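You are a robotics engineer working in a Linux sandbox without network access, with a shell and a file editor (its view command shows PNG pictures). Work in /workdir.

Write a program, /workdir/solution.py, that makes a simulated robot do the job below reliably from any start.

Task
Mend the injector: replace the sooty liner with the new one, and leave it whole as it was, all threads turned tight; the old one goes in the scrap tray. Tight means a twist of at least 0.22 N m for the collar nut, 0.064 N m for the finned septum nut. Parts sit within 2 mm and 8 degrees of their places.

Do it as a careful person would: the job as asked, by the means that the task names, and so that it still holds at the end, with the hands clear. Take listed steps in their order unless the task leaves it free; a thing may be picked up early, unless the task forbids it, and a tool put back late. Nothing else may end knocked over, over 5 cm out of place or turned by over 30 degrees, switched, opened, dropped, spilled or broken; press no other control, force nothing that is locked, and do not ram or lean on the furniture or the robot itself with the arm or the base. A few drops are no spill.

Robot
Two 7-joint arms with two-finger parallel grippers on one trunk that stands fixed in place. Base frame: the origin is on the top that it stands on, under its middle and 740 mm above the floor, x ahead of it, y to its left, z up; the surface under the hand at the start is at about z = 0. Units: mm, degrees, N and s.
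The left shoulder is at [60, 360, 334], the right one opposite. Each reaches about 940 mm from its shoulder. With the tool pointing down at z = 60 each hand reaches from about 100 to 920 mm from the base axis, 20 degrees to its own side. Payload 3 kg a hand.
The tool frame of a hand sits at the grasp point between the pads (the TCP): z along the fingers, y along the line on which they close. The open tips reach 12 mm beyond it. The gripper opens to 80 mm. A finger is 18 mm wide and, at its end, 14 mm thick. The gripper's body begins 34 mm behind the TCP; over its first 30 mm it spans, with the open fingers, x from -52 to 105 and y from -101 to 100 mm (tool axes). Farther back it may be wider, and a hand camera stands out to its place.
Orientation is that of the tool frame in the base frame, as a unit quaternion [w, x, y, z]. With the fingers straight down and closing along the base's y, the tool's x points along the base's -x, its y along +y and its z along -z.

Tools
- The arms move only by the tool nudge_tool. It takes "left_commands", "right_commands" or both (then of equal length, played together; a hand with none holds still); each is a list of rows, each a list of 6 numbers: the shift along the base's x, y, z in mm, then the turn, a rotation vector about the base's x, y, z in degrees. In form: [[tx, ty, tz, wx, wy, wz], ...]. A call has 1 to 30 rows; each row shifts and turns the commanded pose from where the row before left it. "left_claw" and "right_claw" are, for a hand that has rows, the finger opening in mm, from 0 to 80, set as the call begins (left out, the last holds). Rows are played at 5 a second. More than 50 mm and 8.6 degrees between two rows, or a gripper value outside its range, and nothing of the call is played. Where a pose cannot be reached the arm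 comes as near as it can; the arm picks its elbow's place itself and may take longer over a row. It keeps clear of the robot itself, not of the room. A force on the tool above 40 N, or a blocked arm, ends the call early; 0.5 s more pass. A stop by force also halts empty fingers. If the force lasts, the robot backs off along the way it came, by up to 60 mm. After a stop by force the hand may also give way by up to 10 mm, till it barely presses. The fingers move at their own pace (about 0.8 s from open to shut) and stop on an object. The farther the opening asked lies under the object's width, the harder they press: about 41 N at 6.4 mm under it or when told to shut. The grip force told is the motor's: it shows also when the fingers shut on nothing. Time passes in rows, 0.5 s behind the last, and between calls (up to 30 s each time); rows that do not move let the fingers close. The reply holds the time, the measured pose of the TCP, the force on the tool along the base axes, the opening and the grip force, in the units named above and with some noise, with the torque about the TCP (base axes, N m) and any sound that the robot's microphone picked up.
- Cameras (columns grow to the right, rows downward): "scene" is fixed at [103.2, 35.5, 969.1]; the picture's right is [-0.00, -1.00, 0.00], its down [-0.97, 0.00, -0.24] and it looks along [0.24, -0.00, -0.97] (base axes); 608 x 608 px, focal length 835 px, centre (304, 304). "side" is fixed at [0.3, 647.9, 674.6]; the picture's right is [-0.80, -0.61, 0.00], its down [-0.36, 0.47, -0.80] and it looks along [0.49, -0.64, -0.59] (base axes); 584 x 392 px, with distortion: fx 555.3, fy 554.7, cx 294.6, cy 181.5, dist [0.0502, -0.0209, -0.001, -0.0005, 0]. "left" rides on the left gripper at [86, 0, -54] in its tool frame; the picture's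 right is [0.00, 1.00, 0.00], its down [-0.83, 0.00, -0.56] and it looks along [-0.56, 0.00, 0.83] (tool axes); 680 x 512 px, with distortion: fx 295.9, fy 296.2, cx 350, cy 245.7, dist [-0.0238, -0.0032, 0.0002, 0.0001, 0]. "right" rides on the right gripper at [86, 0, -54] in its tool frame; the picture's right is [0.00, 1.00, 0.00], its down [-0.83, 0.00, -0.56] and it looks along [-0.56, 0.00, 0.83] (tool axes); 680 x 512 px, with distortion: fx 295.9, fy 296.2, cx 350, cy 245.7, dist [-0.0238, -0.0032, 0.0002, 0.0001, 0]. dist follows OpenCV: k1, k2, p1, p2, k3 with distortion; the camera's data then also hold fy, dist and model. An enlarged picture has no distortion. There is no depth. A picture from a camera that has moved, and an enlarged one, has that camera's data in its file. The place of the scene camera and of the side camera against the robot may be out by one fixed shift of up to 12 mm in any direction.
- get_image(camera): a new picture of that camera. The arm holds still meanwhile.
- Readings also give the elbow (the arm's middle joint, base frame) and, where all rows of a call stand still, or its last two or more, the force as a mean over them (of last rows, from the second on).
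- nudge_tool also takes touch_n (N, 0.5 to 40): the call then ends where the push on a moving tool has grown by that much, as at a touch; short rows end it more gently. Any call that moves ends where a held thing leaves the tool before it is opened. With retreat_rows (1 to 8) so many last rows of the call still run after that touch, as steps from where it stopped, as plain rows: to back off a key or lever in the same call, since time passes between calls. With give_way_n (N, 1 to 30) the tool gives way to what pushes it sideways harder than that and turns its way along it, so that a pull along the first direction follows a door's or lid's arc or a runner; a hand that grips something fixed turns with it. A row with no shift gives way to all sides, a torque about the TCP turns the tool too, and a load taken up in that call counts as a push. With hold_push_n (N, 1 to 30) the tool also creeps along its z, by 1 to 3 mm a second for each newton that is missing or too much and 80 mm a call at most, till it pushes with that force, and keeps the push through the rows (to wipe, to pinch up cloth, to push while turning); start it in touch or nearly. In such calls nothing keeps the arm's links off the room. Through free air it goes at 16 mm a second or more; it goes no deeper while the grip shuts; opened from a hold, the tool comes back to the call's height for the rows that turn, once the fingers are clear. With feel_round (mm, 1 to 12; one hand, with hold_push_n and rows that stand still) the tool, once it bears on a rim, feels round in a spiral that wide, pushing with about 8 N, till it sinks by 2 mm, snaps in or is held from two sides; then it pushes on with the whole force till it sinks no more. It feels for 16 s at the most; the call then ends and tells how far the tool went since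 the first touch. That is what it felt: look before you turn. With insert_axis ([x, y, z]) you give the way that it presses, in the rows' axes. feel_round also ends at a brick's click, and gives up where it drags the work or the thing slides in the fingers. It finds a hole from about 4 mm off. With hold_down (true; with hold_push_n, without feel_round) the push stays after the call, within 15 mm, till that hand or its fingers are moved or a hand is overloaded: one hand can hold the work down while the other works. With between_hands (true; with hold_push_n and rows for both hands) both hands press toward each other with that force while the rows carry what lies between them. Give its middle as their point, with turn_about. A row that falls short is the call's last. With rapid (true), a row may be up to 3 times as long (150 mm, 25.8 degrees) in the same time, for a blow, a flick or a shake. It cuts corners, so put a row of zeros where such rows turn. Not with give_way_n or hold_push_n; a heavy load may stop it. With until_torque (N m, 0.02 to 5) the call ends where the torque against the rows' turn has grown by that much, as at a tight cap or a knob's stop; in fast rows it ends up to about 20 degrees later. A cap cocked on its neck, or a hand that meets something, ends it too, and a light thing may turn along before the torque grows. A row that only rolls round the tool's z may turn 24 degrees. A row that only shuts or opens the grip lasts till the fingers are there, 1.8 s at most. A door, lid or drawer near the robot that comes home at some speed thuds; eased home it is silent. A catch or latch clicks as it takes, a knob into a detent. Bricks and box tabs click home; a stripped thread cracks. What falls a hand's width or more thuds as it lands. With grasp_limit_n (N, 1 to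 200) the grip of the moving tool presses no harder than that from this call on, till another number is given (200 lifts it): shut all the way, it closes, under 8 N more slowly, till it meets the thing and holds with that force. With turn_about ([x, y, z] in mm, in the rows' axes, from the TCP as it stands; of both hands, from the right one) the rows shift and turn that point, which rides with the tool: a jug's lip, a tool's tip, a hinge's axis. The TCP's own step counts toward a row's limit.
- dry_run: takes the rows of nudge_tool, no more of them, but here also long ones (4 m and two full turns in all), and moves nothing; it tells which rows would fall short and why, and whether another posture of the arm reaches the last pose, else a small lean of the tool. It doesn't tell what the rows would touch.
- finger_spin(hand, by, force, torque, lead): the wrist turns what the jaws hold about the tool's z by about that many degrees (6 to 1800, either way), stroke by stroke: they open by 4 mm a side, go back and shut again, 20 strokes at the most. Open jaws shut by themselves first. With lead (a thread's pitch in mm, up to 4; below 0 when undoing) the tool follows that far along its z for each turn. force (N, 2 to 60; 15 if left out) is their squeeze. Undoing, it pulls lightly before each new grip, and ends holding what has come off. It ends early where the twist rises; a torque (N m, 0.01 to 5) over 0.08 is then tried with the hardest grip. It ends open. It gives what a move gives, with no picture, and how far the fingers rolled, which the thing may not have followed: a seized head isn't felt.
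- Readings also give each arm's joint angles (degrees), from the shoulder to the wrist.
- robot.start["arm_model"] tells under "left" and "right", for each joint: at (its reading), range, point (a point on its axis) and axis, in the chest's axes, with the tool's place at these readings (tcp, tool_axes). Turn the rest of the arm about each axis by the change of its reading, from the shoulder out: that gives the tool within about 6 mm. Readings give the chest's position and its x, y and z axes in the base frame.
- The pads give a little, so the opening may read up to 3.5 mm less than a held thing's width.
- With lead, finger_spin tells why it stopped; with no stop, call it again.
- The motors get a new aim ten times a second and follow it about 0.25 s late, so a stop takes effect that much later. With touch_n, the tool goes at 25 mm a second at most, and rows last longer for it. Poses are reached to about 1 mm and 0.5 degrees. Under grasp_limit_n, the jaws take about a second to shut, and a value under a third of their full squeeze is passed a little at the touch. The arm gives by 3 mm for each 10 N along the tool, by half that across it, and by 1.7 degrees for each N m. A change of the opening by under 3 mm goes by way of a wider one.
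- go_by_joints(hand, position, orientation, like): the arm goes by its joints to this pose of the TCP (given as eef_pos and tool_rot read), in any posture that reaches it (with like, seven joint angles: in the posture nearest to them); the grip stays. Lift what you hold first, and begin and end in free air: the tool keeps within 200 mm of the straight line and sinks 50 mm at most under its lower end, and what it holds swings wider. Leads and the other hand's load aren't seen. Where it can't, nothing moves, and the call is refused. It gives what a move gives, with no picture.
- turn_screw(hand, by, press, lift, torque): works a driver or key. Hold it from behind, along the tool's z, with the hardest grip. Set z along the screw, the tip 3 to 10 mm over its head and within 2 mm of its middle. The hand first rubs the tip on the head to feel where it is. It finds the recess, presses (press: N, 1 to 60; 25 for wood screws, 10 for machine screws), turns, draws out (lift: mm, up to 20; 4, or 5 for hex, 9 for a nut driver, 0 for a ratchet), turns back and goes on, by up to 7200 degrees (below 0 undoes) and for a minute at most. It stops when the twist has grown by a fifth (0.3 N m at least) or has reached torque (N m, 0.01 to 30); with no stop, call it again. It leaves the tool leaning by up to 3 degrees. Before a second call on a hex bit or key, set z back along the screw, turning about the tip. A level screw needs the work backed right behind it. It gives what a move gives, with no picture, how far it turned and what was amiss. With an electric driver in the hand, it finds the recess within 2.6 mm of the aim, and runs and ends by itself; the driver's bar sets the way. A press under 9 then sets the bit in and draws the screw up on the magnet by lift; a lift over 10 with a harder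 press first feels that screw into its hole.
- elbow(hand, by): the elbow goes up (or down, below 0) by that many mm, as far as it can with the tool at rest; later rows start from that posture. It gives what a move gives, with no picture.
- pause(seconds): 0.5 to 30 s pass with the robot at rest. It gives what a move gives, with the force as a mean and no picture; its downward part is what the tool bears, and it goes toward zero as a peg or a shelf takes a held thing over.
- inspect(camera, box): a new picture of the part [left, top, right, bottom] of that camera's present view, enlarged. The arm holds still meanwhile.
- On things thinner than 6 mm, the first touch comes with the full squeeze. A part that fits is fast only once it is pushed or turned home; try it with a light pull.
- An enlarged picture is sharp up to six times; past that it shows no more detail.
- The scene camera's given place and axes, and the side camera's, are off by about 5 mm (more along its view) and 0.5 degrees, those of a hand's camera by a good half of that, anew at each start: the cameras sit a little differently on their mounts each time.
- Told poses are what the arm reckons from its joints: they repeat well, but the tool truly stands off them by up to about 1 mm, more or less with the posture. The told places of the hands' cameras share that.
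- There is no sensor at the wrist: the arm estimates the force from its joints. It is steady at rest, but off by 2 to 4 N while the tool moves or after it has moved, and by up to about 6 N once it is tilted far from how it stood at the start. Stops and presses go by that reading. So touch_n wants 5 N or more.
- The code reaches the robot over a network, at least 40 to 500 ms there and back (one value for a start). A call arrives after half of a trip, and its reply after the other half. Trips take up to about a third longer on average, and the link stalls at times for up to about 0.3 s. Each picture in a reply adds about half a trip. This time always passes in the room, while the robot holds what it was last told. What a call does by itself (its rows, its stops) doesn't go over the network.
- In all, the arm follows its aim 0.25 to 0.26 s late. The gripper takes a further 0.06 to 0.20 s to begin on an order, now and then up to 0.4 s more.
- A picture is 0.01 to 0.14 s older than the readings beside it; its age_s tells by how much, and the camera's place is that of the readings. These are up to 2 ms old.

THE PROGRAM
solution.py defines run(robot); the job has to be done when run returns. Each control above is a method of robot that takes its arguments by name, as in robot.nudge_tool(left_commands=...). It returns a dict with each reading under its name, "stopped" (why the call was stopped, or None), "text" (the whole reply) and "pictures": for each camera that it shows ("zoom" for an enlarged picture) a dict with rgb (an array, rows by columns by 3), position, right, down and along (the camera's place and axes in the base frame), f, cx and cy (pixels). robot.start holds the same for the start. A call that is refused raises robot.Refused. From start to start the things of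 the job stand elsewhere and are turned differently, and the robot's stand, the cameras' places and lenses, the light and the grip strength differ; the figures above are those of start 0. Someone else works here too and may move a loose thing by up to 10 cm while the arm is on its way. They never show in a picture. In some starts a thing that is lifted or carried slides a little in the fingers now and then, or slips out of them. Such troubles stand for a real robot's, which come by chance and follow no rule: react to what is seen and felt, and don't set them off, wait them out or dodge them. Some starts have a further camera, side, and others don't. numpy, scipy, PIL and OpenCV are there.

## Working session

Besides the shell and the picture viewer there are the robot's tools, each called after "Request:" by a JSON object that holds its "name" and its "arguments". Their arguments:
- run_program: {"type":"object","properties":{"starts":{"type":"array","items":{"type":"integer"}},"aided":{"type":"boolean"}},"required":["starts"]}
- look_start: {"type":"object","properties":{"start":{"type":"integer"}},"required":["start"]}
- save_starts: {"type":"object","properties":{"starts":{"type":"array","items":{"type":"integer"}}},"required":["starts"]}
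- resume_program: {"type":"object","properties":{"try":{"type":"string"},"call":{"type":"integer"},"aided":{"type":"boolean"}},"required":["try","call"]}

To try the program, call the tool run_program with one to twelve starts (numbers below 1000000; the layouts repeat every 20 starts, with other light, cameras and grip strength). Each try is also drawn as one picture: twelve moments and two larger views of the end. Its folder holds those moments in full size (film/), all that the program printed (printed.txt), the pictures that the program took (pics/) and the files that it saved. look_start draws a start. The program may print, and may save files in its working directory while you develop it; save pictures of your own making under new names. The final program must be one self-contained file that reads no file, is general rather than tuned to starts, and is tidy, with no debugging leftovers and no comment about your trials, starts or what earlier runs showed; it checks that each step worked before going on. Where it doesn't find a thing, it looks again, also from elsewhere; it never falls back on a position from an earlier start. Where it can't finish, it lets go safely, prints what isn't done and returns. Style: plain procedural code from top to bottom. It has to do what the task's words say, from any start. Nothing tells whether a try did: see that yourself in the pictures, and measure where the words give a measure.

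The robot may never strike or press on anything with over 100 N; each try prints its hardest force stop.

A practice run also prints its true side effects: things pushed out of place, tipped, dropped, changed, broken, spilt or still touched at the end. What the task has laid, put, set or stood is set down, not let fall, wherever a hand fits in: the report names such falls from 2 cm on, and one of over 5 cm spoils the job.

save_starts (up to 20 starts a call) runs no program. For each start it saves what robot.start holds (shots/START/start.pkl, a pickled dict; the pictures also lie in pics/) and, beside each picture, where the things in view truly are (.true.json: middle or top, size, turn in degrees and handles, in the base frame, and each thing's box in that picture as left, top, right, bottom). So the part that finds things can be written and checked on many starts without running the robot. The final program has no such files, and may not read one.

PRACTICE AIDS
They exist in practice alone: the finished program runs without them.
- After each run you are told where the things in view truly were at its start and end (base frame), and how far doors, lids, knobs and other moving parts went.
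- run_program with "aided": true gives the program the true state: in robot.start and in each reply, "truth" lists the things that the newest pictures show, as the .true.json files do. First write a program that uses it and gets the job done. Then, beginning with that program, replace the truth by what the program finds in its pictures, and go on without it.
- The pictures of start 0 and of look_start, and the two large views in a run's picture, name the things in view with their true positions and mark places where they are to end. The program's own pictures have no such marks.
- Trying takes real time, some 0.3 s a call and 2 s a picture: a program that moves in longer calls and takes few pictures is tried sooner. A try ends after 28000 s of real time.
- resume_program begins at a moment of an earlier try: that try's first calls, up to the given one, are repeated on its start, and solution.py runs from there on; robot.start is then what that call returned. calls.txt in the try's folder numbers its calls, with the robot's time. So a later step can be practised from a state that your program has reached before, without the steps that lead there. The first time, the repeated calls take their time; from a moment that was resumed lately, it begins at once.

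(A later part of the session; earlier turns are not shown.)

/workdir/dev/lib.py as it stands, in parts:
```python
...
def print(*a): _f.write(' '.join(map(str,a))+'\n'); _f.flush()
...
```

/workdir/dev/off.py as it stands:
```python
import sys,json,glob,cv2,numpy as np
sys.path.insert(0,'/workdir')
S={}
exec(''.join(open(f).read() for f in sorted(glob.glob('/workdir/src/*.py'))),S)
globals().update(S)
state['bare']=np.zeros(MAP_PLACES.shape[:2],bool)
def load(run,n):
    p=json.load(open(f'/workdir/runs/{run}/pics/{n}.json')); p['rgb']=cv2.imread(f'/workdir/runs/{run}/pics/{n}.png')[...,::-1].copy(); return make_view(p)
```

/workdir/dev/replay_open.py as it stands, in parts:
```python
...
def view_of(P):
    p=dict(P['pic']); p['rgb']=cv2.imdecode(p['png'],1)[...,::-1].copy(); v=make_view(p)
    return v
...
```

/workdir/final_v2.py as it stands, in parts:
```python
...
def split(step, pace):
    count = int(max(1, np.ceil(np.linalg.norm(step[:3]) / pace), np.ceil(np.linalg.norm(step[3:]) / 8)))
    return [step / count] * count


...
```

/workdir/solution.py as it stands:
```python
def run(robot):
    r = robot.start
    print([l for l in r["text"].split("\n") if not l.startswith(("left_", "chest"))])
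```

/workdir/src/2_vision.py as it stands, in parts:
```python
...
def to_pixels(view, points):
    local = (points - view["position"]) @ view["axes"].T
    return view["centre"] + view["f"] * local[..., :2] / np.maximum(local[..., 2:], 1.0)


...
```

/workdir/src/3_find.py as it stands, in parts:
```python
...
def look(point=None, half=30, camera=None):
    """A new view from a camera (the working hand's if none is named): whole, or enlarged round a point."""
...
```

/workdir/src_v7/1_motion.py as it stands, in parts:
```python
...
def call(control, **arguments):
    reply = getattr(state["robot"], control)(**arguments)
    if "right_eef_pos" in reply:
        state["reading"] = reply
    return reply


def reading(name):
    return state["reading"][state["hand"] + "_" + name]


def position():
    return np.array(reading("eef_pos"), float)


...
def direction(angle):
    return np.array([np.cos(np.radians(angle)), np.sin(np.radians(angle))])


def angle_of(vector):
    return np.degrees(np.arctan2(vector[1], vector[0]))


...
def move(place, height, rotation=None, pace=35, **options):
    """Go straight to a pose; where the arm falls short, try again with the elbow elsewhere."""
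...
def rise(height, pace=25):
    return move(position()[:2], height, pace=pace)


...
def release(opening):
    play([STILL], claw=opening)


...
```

Request:
{"name": "resume_program", "arguments": {"try": "060_start1013", "call": 120}}

```text
start 1013: the program ran to its end; ended at 169 s after 0 calls; force stops 0; side effects: none; picture: runs/061_start1013/film.png
truly, at the start (base frame, mm): injector base middle [206.0, -20.0, 42.0], turned -105.0 degrees; liner middle [248.0, 140.0, 47.0], turned -90.0 degrees; finned septum nut middle [206.0, -20.0, 123.0], turned -105.0 degrees; heat guard middle [206.0, -20.0, 77.0], turned -105.0 degrees; scrap tray top [248.0, -274.0, 4.0], turned -104.0 degrees; injector leaflet middle [493.0, -63.0, 133.0], turned -88.0 degrees; purple glove carton middle [530.0, -435.0, 35.0], turned -96.0 degrees; green wipes box middle [530.0, 335.0, 40.0], turned -82.0 degrees
truly, at the end (base frame, mm): injector base middle [206.0, -20.0, 42.0], turned -105.0 degrees; liner middle [248.0, 140.0, 47.0], turned -90.0 degrees; injector head middle [340.0, 99.0, 22.0], turned -163.0 degrees; collar nut middle [340.0, 99.0, 9.0], turned -141.0 degrees; finned septum nut middle [340.0, 99.0, 43.0], turned -163.0 degrees; heat guard middle [318.0, -55.0, 37.0], turned -155.0 degrees; sooty liner middle [206.0, -21.0, 61.0], turned -112.0 degrees; scrap tray top [248.0, -274.0, 4.0], turned -104.0 degrees; new liner stand middle [240.0, 140.0, 21.0], turned -90.0 degrees; injector leaflet middle [493.0, -63.0, 133.0], turned -88.0 degrees; scrap tray middle [248.0, -274.0, 11.0], turned -104.0 degrees; centrifuge stop key middle [402.0, 754.0, 166.0], slid to -0.0 (shut 0.0, open 2.0); green wipes box middle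 [530.0, 335.0, 40.0], turned -82.0 degrees
truly, parts that move: centrifuge stop key slides from 0 (shut) to 2 (open) mm: -0 at the start, -0 to -0 on the way, -0 at the end
['t: 168.8', 'right_eef_pos: [204.1, -20.3, 163.9]', 'right_tool_rot: [-0.001, -0.553, 0.833, 0.002]', 'right_wrist_force: [-0.3, -0.3, 1.9]', 'right_ft_torque: [0.04, -0.01, -0.01]', 'right_opening: 0.0', 'right_gripper_force: 26.5', 'right_joint angles: [29.6, -15.1, 41.2, 160.9, 19.5, 32.1, -14.0]', 'right_elbow: [13.0, -324.0, 654.9]', "right joints allow a turn about the tool's z of: [160.0, -210.0]", 'head pan, tilt: [-2.5, 68.8]', 'stopped in row 7 (right hand): the held thing left the tool; the commanded pose is now the measured one']
```

```bash
cd /workdir; cp final_v2.py solution.py; python3 - <<'EOF'
import glob,re
n=0
for d in sorted(glob.glob('runs/*_start*')):
    try: L=open(d+'/log.txt').read().split('\n')
    except: continue
    whole=any(l.startswith('> scrap_old_liner') for l in L) and any(l.startswith('> take_guard_off') for l in L)
    n+=whole
    step='';ev=[]
    for i,l in enumerate(L):
        if l.startswith('> '): step=l[2:]
        if 'held thing left' in l:
            m=re.search(r'\] ?(\{.*?\})? -> p=\[(.*?)\]',l); mv=re.search(r' [rl] (\[.*?\])',l)
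            ev.append((step[:16],mv.group(1),m.group(2).split(',')[-1]))
    if ev: print(d[5:],'W' if whole else '-',ev)
print(n)
EOF
```

```text
Traceback (most recent call last):
  File "<stdin>", line 13, in <module>
AttributeError: 'NoneType' object has no attribute 'group'
```

```bash
cd /workdir; python3 - <<'EOF'
import glob,re
n=0
for d in sorted(glob.glob('runs/*_start*')):
    try: L=open(d+'/log.txt').read().split('\n')
    except: continue
    whole=any(l.startswith('> scrap_old_liner') for l in L) and any(l.startswith('> take_guard_off') for l in L)
    n+=whole
    step='';ev=[]
    for i,l in enumerate(L):
        if l.startswith('> '): step=l[2:]
        if 'held thing left' in l:
            m=re.search(r'p=\[(.*?)\]',l); mv=re.search(r' [rl] (\[.*?\])',l)
            if m and mv: ev.append((step[:14],mv.group(1).replace(' ','').replace('.0',''),m.group(1).split(',')[-1]))
    if ev: print(d[5:],'W' if whole else '-',ev)
print(n)
EOF
```

```text
014_start1 - [('take_guard_off', '[-9.1,-28.8,-0.2,0.3]', ' 216.6')]
019_start216 W [('take_guard_off', '[0,0,103.3,0]', ' 196.6')]
021_start302 W [('take [275.62, ', '[0,0,103,0]', ' 206.7')]
021_start304 W [('take [349.97, ', '[0,0,103.6,0]', ' 182.9')]
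022_start403 W [('fit_guard', '[0,0,152.5,0]', ' 185.9')]
022_start407 W [('fit_guard', '[0,0,151.4,0]', ' 162.1')]
022_start416 - [('take_guard_off', '[-1.2,0.4,-107.6,0]', ' 99.1')]
022_start419 W [('take_guard_off', '[0,0,103.2,0]', ' 205.6')]
030_start528 - [('take_guard_off', '[-6,-98.9,-0.5,156.9]', ' 215.9'), ('take_guard_off', '[0,0,142.6,0]', ' 207.5')]
030_start530 - [('fit_guard', '[0,0,152,0]', ' 134.6')]
045_start544 - [('fit_guard', '[0,0,152,0]', ' 158.0')]
045_start547 - [('take [328.35, ', '[0,0,102.8,0]', ' 207.3'), ('take_guard_off', '[0,0,102.6,0]', ' 179.6')]
045_start558 - [('take_guard_off', '[0,0,167.6,0]', ' 140.5'), ('take_guard_off', '[0,0,184.5,0]', ' 152.6')]
048_start702 W [('fit_guard', '[0,0,151.5,0]', ' 143.8')]
051_start580 - [('take_guard_off', '[0,0,185.8,0]', ' 176.9'), ('take_guard_off', '[0,0,167.4,0]', ' 140.7'), ('take_guard_off', '[0,0,184.8,0]', ' 173.8'), ('take_guard_off', '[0,0,185.1,0]', ' 176.7')]
051_start589 - [('take [320.3, 9', '[0,0,103.2,0]', ' 207.5')]
051_start593 - [('take_guard_off', '[0,0,184.9,0]', ' 140.8')]
053_start583 - [('fit_guard', '[0,0,151.8,0]', ' 141.0')]
054_start715 W [('fit_guard', '[0,0,152.4,0]', ' 180.5')]
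055_start732 W [('fit_guard', '[0,0,151.8,0]', ' 215.8')]
055_start733 W [('take_guard_off', '[0,0,102.7,0]', ' 182.2')]
056_start740 W [('fit_guard', '[0,0,152,0]', ' 193.1'), ('fit_guard', '[0,0,152.5,0]', ' 161.4')]
056_start744 W [('take_guard_off', '[0,0,103,0]', ' 207.1')]
059_start761 W [('fit_guard', '[0,0,152.3,0]', ' 151.9'), ('fit_guard', '[0,0,151.7,0]', ' 155.1'), ('fit_guard', '[0,0,152.4,0]', ' 159.3')]
131
```

```bash
cd /workdir; cat > solution.py <<'EOF'
def run(robot):
    r = robot.start
    def show(r): print(r["t"], r["right_eef_pos"], r["right_wrist_force"], r["right_ft_torque"], r["right_opening"], r["right_gripper_force"], r["stopped"])
    show(r)
    robot.inspect(camera="right", box=[230, 250, 470, 430])
    for i in range(9):
        r = robot.nudge_tool(right_commands=[[0, 0, 10, 0, 0, 0]])
        show(r)
        robot.inspect(camera="right", box=[230, 200, 470, 380])
        if r["stopped"]: break
EOF
```

```text
(no output)
```

Request:
{"name": "resume_program", "arguments": {"try": "060_start1013", "call": 119}}

```text
start 1013: the program ran to its end; ended at 175 s after 19 calls; force stops 0; side effects: inlet worn is still touched; picture: runs/062_start1013/film.png
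truly, at the start (base frame, mm): injector base middle [206.0, -20.0, 42.0], turned -105.0 degrees; liner middle [248.0, 140.0, 47.0], turned -90.0 degrees; finned septum nut middle [206.0, -20.0, 123.0], turned -105.0 degrees; heat guard middle [206.0, -20.0, 77.0], turned -105.0 degrees; scrap tray top [248.0, -274.0, 4.0], turned -104.0 degrees; injector leaflet middle [493.0, -63.0, 133.0], turned -88.0 degrees; purple glove carton middle [530.0, -435.0, 35.0], turned -96.0 degrees; green wipes box middle [530.0, 335.0, 40.0], turned -82.0 degrees
truly, at the end (base frame, mm): injector base middle [206.0, -20.0, 42.0], turned -105.0 degrees; liner middle [248.0, 140.0, 47.0], turned -90.0 degrees; injector head middle [340.0, 99.0, 22.0], turned -163.0 degrees; collar nut middle [340.0, 99.0, 9.0], turned -141.0 degrees; finned septum nut middle [340.0, 99.0, 43.0], turned -163.0 degrees; heat guard middle [318.0, -55.0, 37.0], turned -155.0 degrees; sooty liner middle [205.0, -20.0, 146.0], turned -111.0 degrees; scrap tray top [248.0, -274.0, 4.0], turned -104.0 degrees; new liner stand middle [240.0, 140.0, 21.0], turned -90.0 degrees; injector leaflet middle [493.0, -63.0, 133.0], turned -88.0 degrees; scrap tray middle [248.0, -274.0, 11.0], turned -104.0 degrees; centrifuge stop key middle [402.0, 754.0, 166.0], slid to -0.0 (shut 0.0, open 2.0); green wipes box middle [530.0, 335.0, 40.0], turned -82.0 degrees
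truly, parts that move: centrifuge stop key slides from 0 (shut) to 2 (open) mm: -0 at the start, -0 to -0 on the way, -0 at the end
167.0 [205.0, -20.4, 98.8] [3.1, -0.6, 3.4] [-0.07, -0.08, -0.02] 5.9 14.3 None
168.3 [204.9, -20.4, 108.2] [0.4, -0.1, 0.2] [0.1, 0.03, -0.23] 5.6 11.9 None
169.2 [205.0, -20.7, 118.7] [0.1, -0.4, 0.9] [0.11, 0.1, -0.12] 5.6 12.3 None
170.0 [204.6, -20.8, 128.5] [0.1, -0.7, 0.9] [0.12, 0.15, -0.12] 5.6 11.6 None
170.8 [204.8, -20.8, 138.1] [-0.2, -0.3, 0.2] [0.08, 0.09, -0.05] 5.6 12.1 None
171.7 [204.2, -20.0, 148.5] [-0.4, -0.9, 0.4] [0.16, -0.01, -0.02] 5.6 12.1 None
172.5 [204.4, -20.3, 158.4] [-1.0, -0.1, 1.0] [0.02, -0.19, -0.16] 5.6 12.0 None
173.3 [204.4, -20.4, 168.2] [0.0, -0.2, 0.8] [0.07, 0.0, -0.13] 5.6 12.4 None
174.1 [204.5, -20.5, 178.7] [0.8, 0.2, 0.2] [0.11, 0.12, -0.12] 5.6 12.1 None
175.0 [204.0, -20.1, 187.9] [0.4, -0.5, -0.6] [0.06, 0.09, -0.08] 5.6 11.7 None
```

```bash
cd /workdir; cp final_v2.py solution.py; python3 - <<'EOF'
from PIL import Image,ImageDraw
import glob,re,numpy as np
F=sorted(glob.glob('runs/062_start1013/pics/*_zoom.png'))[-10:]
o=Image.new('RGB',(340*5,256*2))
for i,f in enumerate(F):
    m=Image.open(f).resize((340,256)); ImageDraw.Draw(m).text((4,4),f[-12:],fill=(255,0,0)); o.paste(m,(340*(i%5),256*(i//5)))
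o.save('/tmp/m.png')
T=[]
for f in glob.glob('runs/0[3-5]*_start*/log.txt'):
    for m in re.finditer(r'liner_in_hand = \[(.*?)\]',open(f).read()): T.append(eval(m.group(1)))
T=np.array(T); print(len(T),np.percentile(T,[0,5,50,95,100],axis=0).round(1))
EOF
```

```text
88 [[-1.8 -1.2 75.6]
 [-1.1 -0.7 76.1]
 [-0.2  0.1 77. ]
 [ 0.5  0.9 78.1]
 [ 1.3  1.3 78.9]]
```

View /tmp/m.png

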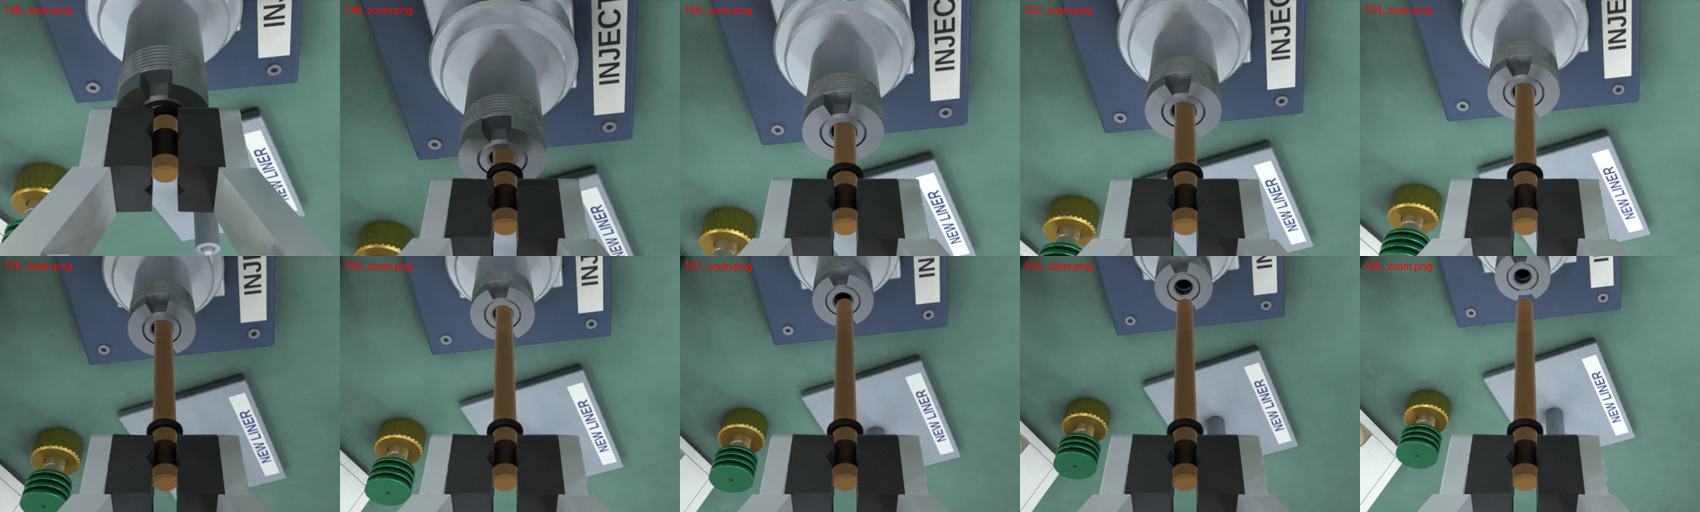

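```bash
cd /workdir; cp -r src src_v8; sed -n '/^> scrap_old_liner/,/^> fit_head/p' runs/059_start760/log.txt | grep '#' | cut -c1-110 | sed -n '1,40p'; cat > dev/x12.py <<'EOF'

import random
def drop_sooty():
    random.seed(int(state['reading']['left_eef_pos'][0]*100+position()[1]*10)+_SEED)
    a=position()[:2]; b=state['plates']['tray'][0]
    d=random.choice([random.uniform(0,12),random.uniform(12,60),random.uniform(60,170)])
    move(a+d*direction(angle_of(b-a)),position()[2]); release(reading('opening')+6)
    r=call('pause',seconds=2); print('d=%.0f'%d, r['text'][-120:])
    release(30)
def pics():
    look(); rise(230); look(); look(camera='scene')
_SEED=0
EOF
python3 dev/rm.py '[drop_sooty,pics]' 059_start760:108 059_start762:108 059_start763:108 059_start765:108 dev/x12.py
```

```text
 #99 t=160.7 r [0.0, 0.0, 54.9, 0.0] -> p=[459.9, -11.0, 165.9] y=-8.9 j=[28, 12, 13, 131, -4, 38, 53] F=[-0.8
 #100 t=163.3 r [-58.9, 145.7, 0.1, 64.4] -> p=[401.1, 135.6, 166.4] y=55.5 j=[32, 23, 24, 115, -13, 44, 9] F=
 #101 pic16 right [0, 0, 680, 512]
 #102 pic17 right [254, 131, 443, 273]
  #103 t=165.7 r [-16.7, -25.8, 0.0, -0.2]{'claw': 26.3} -> p=[384.9, 109.1, 166.4] y=55.3 j=[30, 19, 25, 122,
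  #104 t=169.0 r [-0.5, 0.7, -61.4, 0.1]{'touch_n': 6} -> p=[384.8, 110.5, 104.8] y=55.4 j=[33, 26, 22, 122, -
  #105 t=170.0 r [-0.4, -0.7, -3.8, -0.1]{'touch_n': 6} -> p=[384.7, 109.8, 100.5] y=55.4 j=[33, 27, 22, 122, 
  #106 t=170.9 r [-0.3, -0.0, -1.5, -0.1]{'touch_n': 6} -> p=[383.8, 110.3, 99.7] y=55.4 j=[34, 27, 21, 122, -
  #107 t=173.9 r [0.0, 0.0, 0.0, 0.0]{'grasp_limit_n': 14, 'claw': 0} -> p=[383.9, 110.1, 99.4] y=55.4 j=[33, 
 #108 t=175.8 r [0.0, 0.0, 89.6, 0.0] -> p=[384.2, 109.9, 189.1] y=55.3 j=[30, 16, 26, 122, -10, 44, 7] F=[-0.
  #109 t=178.0 r [-23.3, -218.3, 0.0, -15.0] -> p=[360.7, -108.7, 188.9] y=40.3 j=[20, 4, 20, 135, -1, 72, 1] 
  #110 pic18 right [0, 0, 680, 512]
  #111 dry every row is in reach
  #112 t=181.4 r [-36.3, -18.9, -6.2, 66.8] -> p=[325.1, -127.4, 182.6] y=106.7 j=[26, -10, 26, 153, -25, 56, 
  #113 t=183.2 r [-0.7, -0.2, -93.9, 0.1] -> p=[323.9, -128.1, 87.9] y=106.6 j=[24, 8, 24, 151, -41, 47, -22] 
  #114 t=187.9 r [-8.8, 30.9, -50.6, 0.4]{'grasp_limit_n': 4, 'touch_n': 15} -> p=[314.9, -96.3, 38.4] y=107.4
  #115 t=189.6 r [0.0, 0.0, 0.0, 0.0]{'claw': 18} -> p=[314.9, -96.3, 38.3] y=107.4 j=[17, 16, 21, 156, -44, 1
  #116 t=190.5 r [0.0, 0.0, 20.0, 0.0] -> p=[315.4, -96.8, 58.4] y=107.4 j=[13, 12, 27, 157, -36, 17, -32] F=[
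  #117 t=192.1 r [9.0, -30.8, 124.3, -0.4] -> p=[323.4, -127.8, 182.7] y=106.6 j=[16, -11, 36, 153, -22, 55, -
  #118 pic19 right [0, 0, 680, 512]
  #119 t=195.7 r [45.1, 311.8, 0.0, -39.1]{'claw': 26} -> p=[369.6, 184.2, 182.7] y=66.6 j=[29, 28, 34, 109, -
  #120 t=196.7 r [-1.1, -0.2, -26.7, 0.0]{'claw': 26} -> p=[367.9, 184.6, 155.9] y=66.7 j=[30, 30, 33, 110, -2
   #121 dry every row is in reach
  #122 t=198.5 r [-25.7, 107.4, -24.4, -0.1] -> p=[342.4, 291.1, 131.0] y=66.6 j=[42, 47, 31, 86, -27, 55, 15]
  #123 pic20 right [0, 0, 680, 512]
  #124 pic21 right [259, 203, 454, 350]
   #125 t=200.5 r [4.8, -2.4, 0.0, 0.0]{'claw': 26.3} -> p=[347.9, 289.2, 131.9] y=66.7 j=[42, 46, 31, 87, -27
   #126 t=203.1 r [-0.7, -0.5, -40.4, -0.1]{'touch_n': 6} -> p=[346.6, 288.1, 90.6] y=66.2 j=[43, 50, 29, 86, 
   #127 t=204.0 r [0.6, 0.6, -3.1, 0.4]{'touch_n': 6} -> p=[346.9, 288.2, 87.4] y=66.7 j=[43, 50, 29, 86, -29,
   #128 t=205.0 r [0.3, 0.5, -1.9, -0.1]{'touch_n': 6} -> p=[347.1, 288.9, 86.1] y=66.7 j=[43, 50, 29, 86, -29
   #129 t=207.6 r [0.0, 0.0, 0.0, 0.0]{'grasp_limit_n': 16, 'claw': 0} -> p=[347.1, 288.8, 86.1] y=66.7 j=[43,
  #130 t=209.2 r [0.0, 0.0, 50.4, 0.0] -> p=[347.3, 289.0, 136.7] y=66.7 j=[42, 46, 31, 86, -27, 55, 14] F=[-1
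  #131 t=211.2 r [19.3, -88.7, 52.3, -11.4] -> p=[366.0, 200.3, 188.1] y=55.5 j=[32, 29, 33, 106, -19, 51, 18]
  #132 t=212.5 r [37.0, -63.6, 0.9, -0.2] -> p=[402.9, 136.4, 190.1] y=55.1 j=[24, 23, 33, 114, -16, 47, 11] F
  #133 pic22 right [0, 0, 680, 512]
   #134 pic23 right [197, 181, 505, 413]
  #135 pic24 right [275, 109, 428, 224]
  #136 t=214.9 r [-18.8, -26.6, 0.0, 0.3] -> p=[384.7, 110.0, 189.3] y=55.5 j=[22, 17, 34, 122, -15, 44, 10] F
   #137 t=216.4 r [-0.6, -0.2, -19.4, -0.1]{'touch_n': 6} -> p=[384.0, 110.4, 170.3] y=55.5 j=[23, 20, 33, 122
   #138 t=217.4 r [0.1, -0.6, -4.4, -0.1]{'touch_n': 6} -> p=[383.5, 109.6, 166.2] y=55.5 j=[23, 20, 33, 122, 
[(384.2, 109.9, 189.1), (274.4, 76.0, 189.7), (332.4, 59.0, 189.2), (331.5, -75.5, 189.2)]
```

Request:
{"name": "resume_program", "arguments": {"try": "059_start760", "call": 108}}

```text
start 760: the program ran to its end; ended at 185 s after 8 calls; force stops 0; side effects: inlet worn was dropped, not set down; picture: runs/063_start760/film.png
truly, at the start (base frame, mm): injector base middle [385.0, 111.0, 42.0], turned -110.0 degrees; liner middle [348.0, 290.0, 47.0], turned -90.0 degrees; injector head middle [385.0, 111.0, 102.0], turned -110.0 degrees; collar nut middle [385.0, 111.0, 83.0], turned -110.0 degrees; finned septum nut middle [385.0, 111.0, 123.0], turned -110.0 degrees; heat guard middle [385.0, 111.0, 77.0], turned -110.0 degrees; scrap tray top [327.0, -129.0, 4.0], turned -74.0 degrees; purple glove carton middle [630.0, -285.0, 35.0], turned -96.0 degrees; injector leaflet middle [601.0, 98.0, 133.0], turned -83.0 degrees; new liner stand middle [340.0, 290.0, 21.0], turned -90.0 degrees; green wipes box middle [630.0, 485.0, 40.0], turned -82.0 degrees
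truly, at the end (base frame, mm): injector base middle [385.0, 111.0, 42.0], turned -110.0 degrees; liner middle [348.0, 290.0, 47.0], turned -90.0 degrees; injector head middle [460.0, -10.0, 22.0], turned -175.0 degrees; collar nut middle [460.0, -10.0, 9.0], turned -151.0 degrees; finned septum nut middle [460.0, -10.0, 43.0], turned -175.0 degrees; heat guard middle [250.0, 91.0, 37.0], turned -99.0 degrees; sooty liner middle [409.0, 22.0, 4.0], turned -81.0 degrees; scrap tray top [327.0, -129.0, 4.0], turned -74.0 degrees; scrap tray middle [327.0, -129.0, 11.0], turned -74.0 degrees; injector leaflet middle [601.0, 98.0, 133.0], turned -83.0 degrees; new liner stand middle [340.0, 290.0, 21.0], turned -90.0 degrees; green wipes box middle [630.0, 485.0, 40.0], turned -82.0 degrees; purple glove carton middle [630.0, -285.0, 35.0], turned -96.0 degrees
d=100 120.0, -292.1, 648.1]
chest position: [0.0, -0.2, 334.1]
chest axes: [[1.0, 0.0, 0.0], [0.0, 1.0, 0.0], [0.0, 0.0, 1.0]]
The injector is mended.
```

Request:
{"name": "resume_program", "arguments": {"try": "059_start762", "call": 108}}

```text
start 762: the program ran to its end; ended at 160 s after 8 calls; force stops 0; side effects: inlet worn was dropped, not set down; picture: runs/064_start762/film.png
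truly, at the start (base frame, mm): injector base middle [276.0, 74.0, 42.0], turned -116.0 degrees; liner middle [294.0, 261.0, 47.0], turned -77.0 degrees; collar nut middle [276.0, 74.0, 83.0], turned -116.0 degrees; finned septum nut middle [276.0, 74.0, 123.0], turned -116.0 degrees; heat guard middle [276.0, 74.0, 77.0], turned -116.0 degrees; scrap tray top [266.0, -115.0, 4.0], turned -101.0 degrees; purple glove carton middle [580.0, -285.0, 35.0], turned -96.0 degrees; green wipes box middle [580.0, 485.0, 40.0], turned -82.0 degrees; injector leaflet middle [571.0, 119.0, 133.0], turned -88.0 degrees; scrap tray middle [266.0, -115.0, 11.0], turned -101.0 degrees; new liner stand middle [286.0, 259.0, 21.0], turned -77.0 degrees
truly, at the end (base frame, mm): injector base middle [276.0, 74.0, 42.0], turned -116.0 degrees; liner middle [294.0, 261.0, 47.0], turned -77.0 degrees; injector head middle [400.0, 159.0, 22.0], turned -148.0 degrees; collar nut middle [400.0, 159.0, 9.0], turned -117.0 degrees; finned septum nut middle [400.0, 159.0, 43.0], turned -148.0 degrees; heat guard middle [380.0, 19.0, 37.0], turned -155.0 degrees; sooty liner middle [267.0, -24.0, 39.0], turned -118.0 degrees; scrap tray top [266.0, -115.0, 4.0], turned -101.0 degrees; scrap tray middle [266.0, -115.0, 11.0], turned -101.0 degrees; injector leaflet middle [571.0, 119.0, 133.0], turned -88.0 degrees; new liner stand middle [286.0, 259.0, 21.0], turned -77.0 degrees; green wipes box middle [580.0, 485.0, 40.0], turned -82.0 degrees
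d=99 38.0, -327.0, 658.1]
chest position: [-0.0, -0.1, 333.9]
chest axes: [[1.0, 0.0, 0.0], [0.0, 1.0, 0.0], [0.0, 0.0, 1.0]]
The injector is mended.
```

Request:
{"name": "resume_program", "arguments": {"try": "059_start763", "call": 108}}

```text
start 763: the program ran to its end; ended at 177 s after 8 calls; force stops 0; side effects: inlet worn was dropped, not set down; picture: runs/065_start763/film.png
truly, at the start (base frame, mm): injector base middle [334.0, 61.0, 42.0], turned -94.0 degrees; liner middle [229.0, 225.0, 47.0], turned -90.0 degrees; collar nut middle [334.0, 61.0, 83.0], turned -94.0 degrees; finned septum nut middle [334.0, 61.0, 123.0], turned -94.0 degrees; heat guard middle [334.0, 61.0, 77.0], turned -94.0 degrees; scrap tray top [239.0, -138.0, 4.0], turned -121.0 degrees; purple glove carton middle [530.0, -335.0, 35.0], turned -96.0 degrees; injector leaflet middle [520.0, 3.0, 133.0], turned -86.0 degrees; green wipes box middle [530.0, 435.0, 40.0], turned -82.0 degrees
truly, at the end (base frame, mm): injector base middle [333.0, 60.0, 42.0], turned -93.0 degrees; liner middle [229.0, 225.0, 47.0], turned -90.0 degrees; injector head middle [349.0, 191.0, 22.0], turned -113.0 degrees; collar nut middle [349.0, 191.0, 9.0], turned -83.0 degrees; finned septum nut middle [349.0, 191.0, 43.0], turned -113.0 degrees; heat guard middle [211.0, 62.0, 37.0], turned -105.0 degrees; sooty liner middle [319.0, 28.0, 53.0], turned -94.0 degrees; scrap tray top [239.0, -138.0, 4.0], turned -121.0 degrees; injector leaflet middle [520.0, 3.0, 133.0], turned -86.0 degrees; scrap tray middle [239.0, -138.0, 11.0], turned -121.0 degrees; new liner stand middle [221.0, 224.0, 21.0], turned -90.0 degrees; green wipes box middle [530.0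, 435.0, 40.0], turned -82.0 degrees
d=35 101.1, -293.4, 651.1]
chest position: [0.1, -0.0, 334.0]
chest axes: [[1.0, 0.0, 0.0], [0.0, 1.0, 0.0], [0.0, 0.0, 1.0]]
The injector is mended.
```

Request:
{"name": "resume_program", "arguments": {"try": "059_start765", "call": 108}}

```text
start 765: the program ran to its end; ended at 160 s after 8 calls; force stops 0; side effects: inlet worn was dropped, not set down; picture: runs/066_start765/film.png
truly, at the start (base frame, mm): injector base middle [332.0, -74.0, 42.0], turned -49.0 degrees; liner middle [339.0, 118.0, 47.0], turned -74.0 degrees; collar nut middle [332.0, -74.0, 83.0], turned -49.0 degrees; finned septum nut middle [332.0, -74.0, 123.0], turned -49.0 degrees; heat guard middle [332.0, -74.0, 77.0], turned -49.0 degrees; scrap tray top [348.0, -262.0, 4.0], turned -103.0 degrees; injector leaflet middle [604.0, -18.0, 133.0], turned -86.0 degrees; green wipes box middle [630.0, 335.0, 40.0], turned -82.0 degrees; purple glove carton middle [630.0, -435.0, 35.0], turned -96.0 degrees; new liner stand middle [331.0, 116.0, 21.0], turned -74.0 degrees; scrap tray middle [348.0, -262.0, 11.0], turned -103.0 degrees
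truly, at the end (base frame, mm): injector base middle [332.0, -74.0, 42.0], turned -49.0 degrees; liner middle [339.0, 118.0, 47.0], turned -74.0 degrees; collar nut middle [240.0, 20.0, 9.0], turned 30.0 degrees; finned septum nut middle [240.0, 19.0, 43.0], turned -6.0 degrees; heat guard middle [441.0, -21.0, 37.0], turned -103.0 degrees; sooty liner middle [327.0, -185.0, 4.0], turned -95.0 degrees; scrap tray top [348.0, -262.0, 4.0], turned -103.0 degrees; scrap tray middle [348.0, -262.0, 11.0], turned -103.0 degrees; new liner stand middle [331.0, 116.0, 21.0], turned -74.0 degrees; injector leaflet middle [604.0, -18.0, 133.0], turned -86.0 degrees
d=7 23.9, -310.0, 655.1]
chest position: [-0.1, -0.0, 333.9]
chest axes: [[1.0, 0.0, 0.0], [0.0, 1.0, 0.0], [0.0, 0.0, 1.0]]
The injector is mended.
```

```bash
cd /workdir; cp final_v2.py solution.py; python3 - <<'EOF'
from PIL import Image,ImageDraw
import glob
o=Image.new('RGB',(680*2+512,512*4))
for j,d in enumerate(['063_start760','064_start762','065_start763','066_start765']):
    F=sorted(glob.glob(f'runs/{d}/pics/*_zoom.png'))[-3:]; print(F)
    for i,f in enumerate(F):
        m=Image.open(f); m=m.resize((512,512)) if i==2 else m; o.paste(m,(680*i,512*j))
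o.resize((1404,1536)).save('/tmp/m.png')
EOF
```

```text
['runs/063_start760/pics/140_zoom.png', 'runs/063_start760/pics/142_zoom.png', 'runs/063_start760/pics/143_zoom.png']
['runs/064_start762/pics/138_zoom.png', 'runs/064_start762/pics/140_zoom.png', 'runs/064_start762/pics/141_zoom.png']
['runs/065_start763/pics/140_zoom.png', 'runs/065_start763/pics/142_zoom.png', 'runs/065_start763/pics/143_zoom.png']
['runs/066_start765/pics/138_zoom.png', 'runs/066_start765/pics/140_zoom.png', 'runs/066_start765/pics/141_zoom.png']
```

View /tmp/m.png

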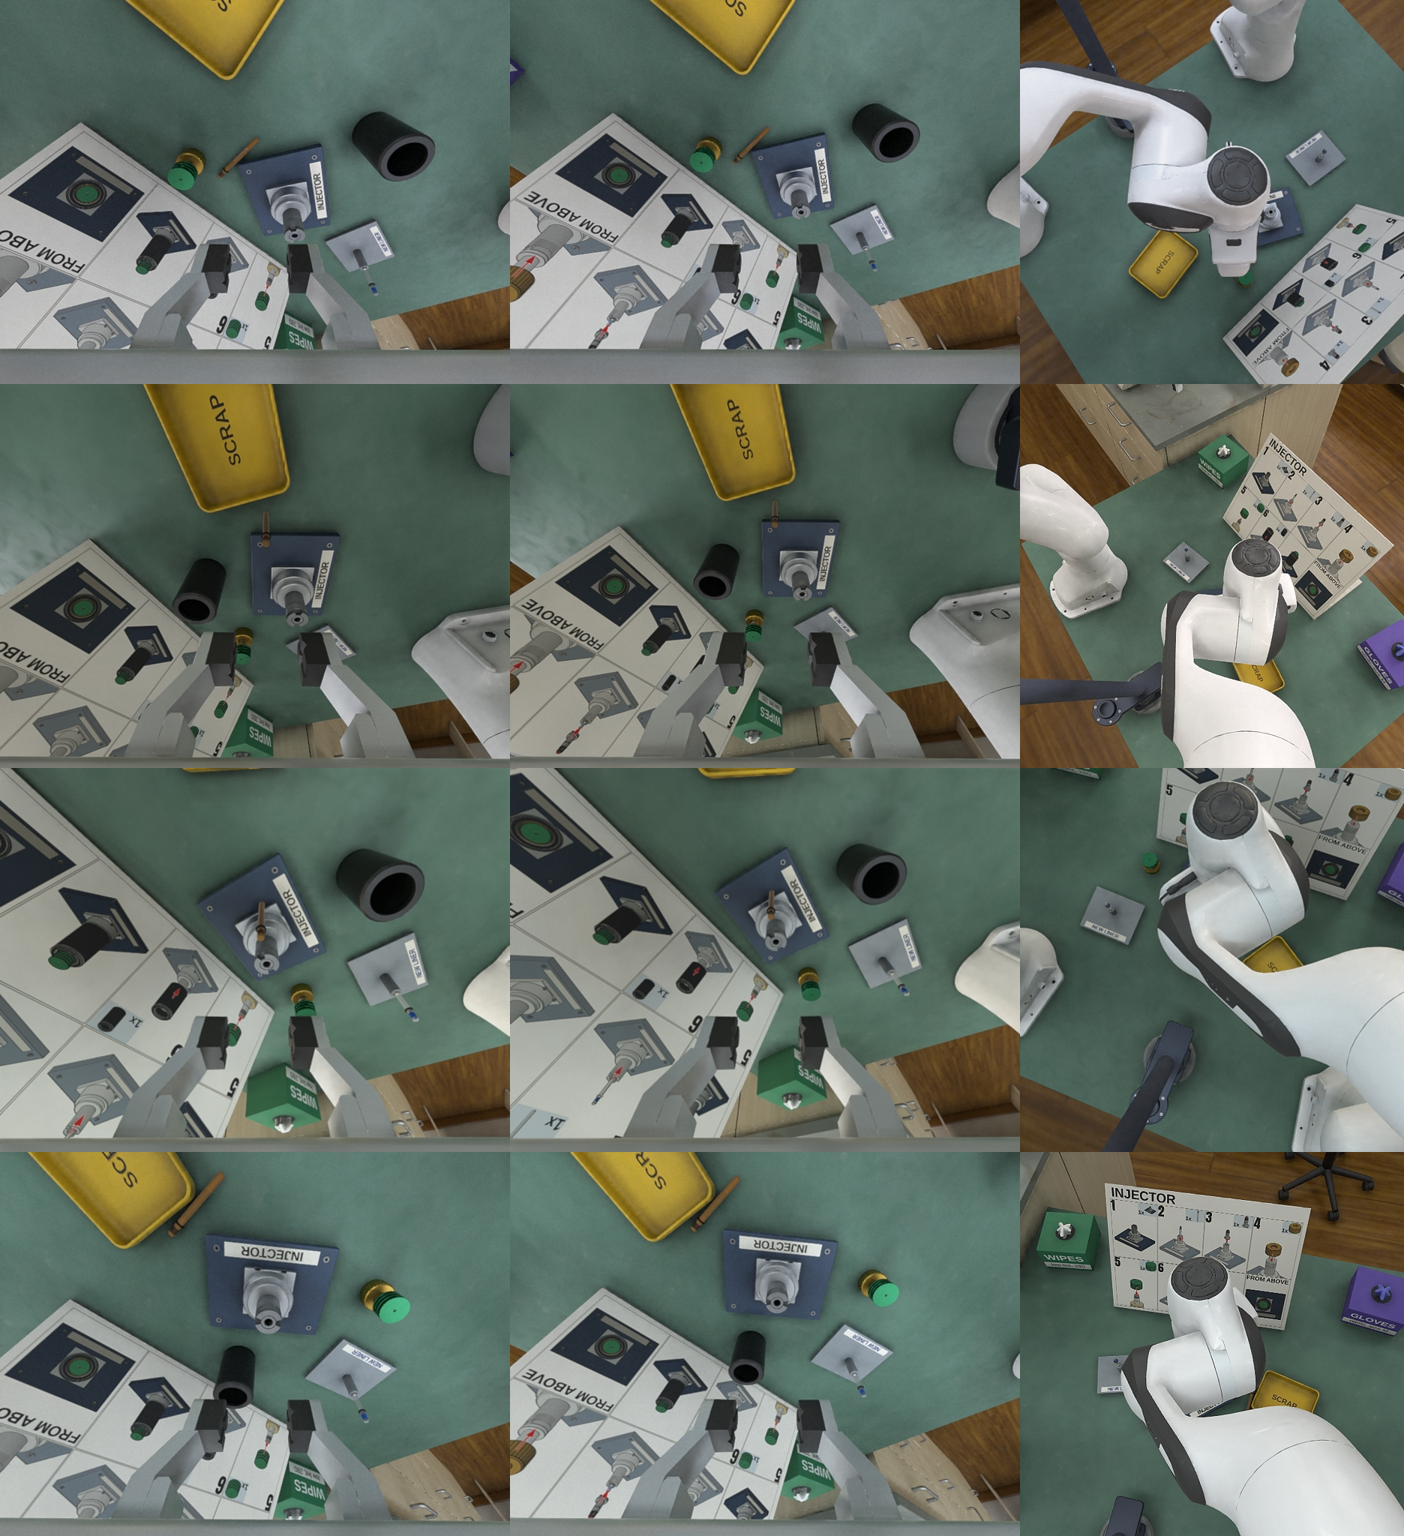

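```bash
cd /workdir; cat > /tmp/r1.py <<'EOF'
exec(open('/workdir/dev/replay_open.py').read().split('def one')[0])
rows=[]
for d in ['063_start760','064_start762','065_start763','066_start765']:
    P=pickle.load(open(f'/workdir/runs/{d}/log.pkl','rb')); q=P[1]
    v=view_of(q); v['tint']-=q['mats']['right']; t=v['tint']
    rgb=cv2.imdecode(q['pic']['png'],1)
    a=np.clip(1-np.hypot(t[...,0]-.55,t[...,1]+.42)/.4,0,1)
    b=np.clip(np.minimum(t[...,0]*2, (t[...,0]+.6*t[...,1])*4),0,1)
    rows.append(np.hstack([rgb[:330,100:580]]+[cv2.cvtColor((x*255).astype(np.uint8),cv2.COLOR_GRAY2BGR)[:330,100:580] for x in (a,b)]))
    truth={'063':(409,22,4),'064':(267,-24,39),'065':(319,28,53),'066':(327,-185,4)}[d[:3]]
    px=to_pixels(v,np.array(truth,float)); x,y=np.rint(px).astype(int); w=t[y-5:y+6,x-5:x+6].reshape(-1,3); print(d,px.round(),w[np.argsort(-w[:,0])[:15]].mean(0).round(2))
cv2.imwrite('/tmp/m.png',np.vstack(rows))
EOF
python3 /tmp/r1.py
```

```text
063_start760 [322. 193.] [ 0.5  -0.34 -0.31]
064_start762 [349. 171.] [ 0.39 -0.08 -0.5 ]
065_start763 [351. 179.] [ 0.41 -0.07 -0.52]
066_start765 [276.  71.] [ 0.55 -0.42 -0.33]
```

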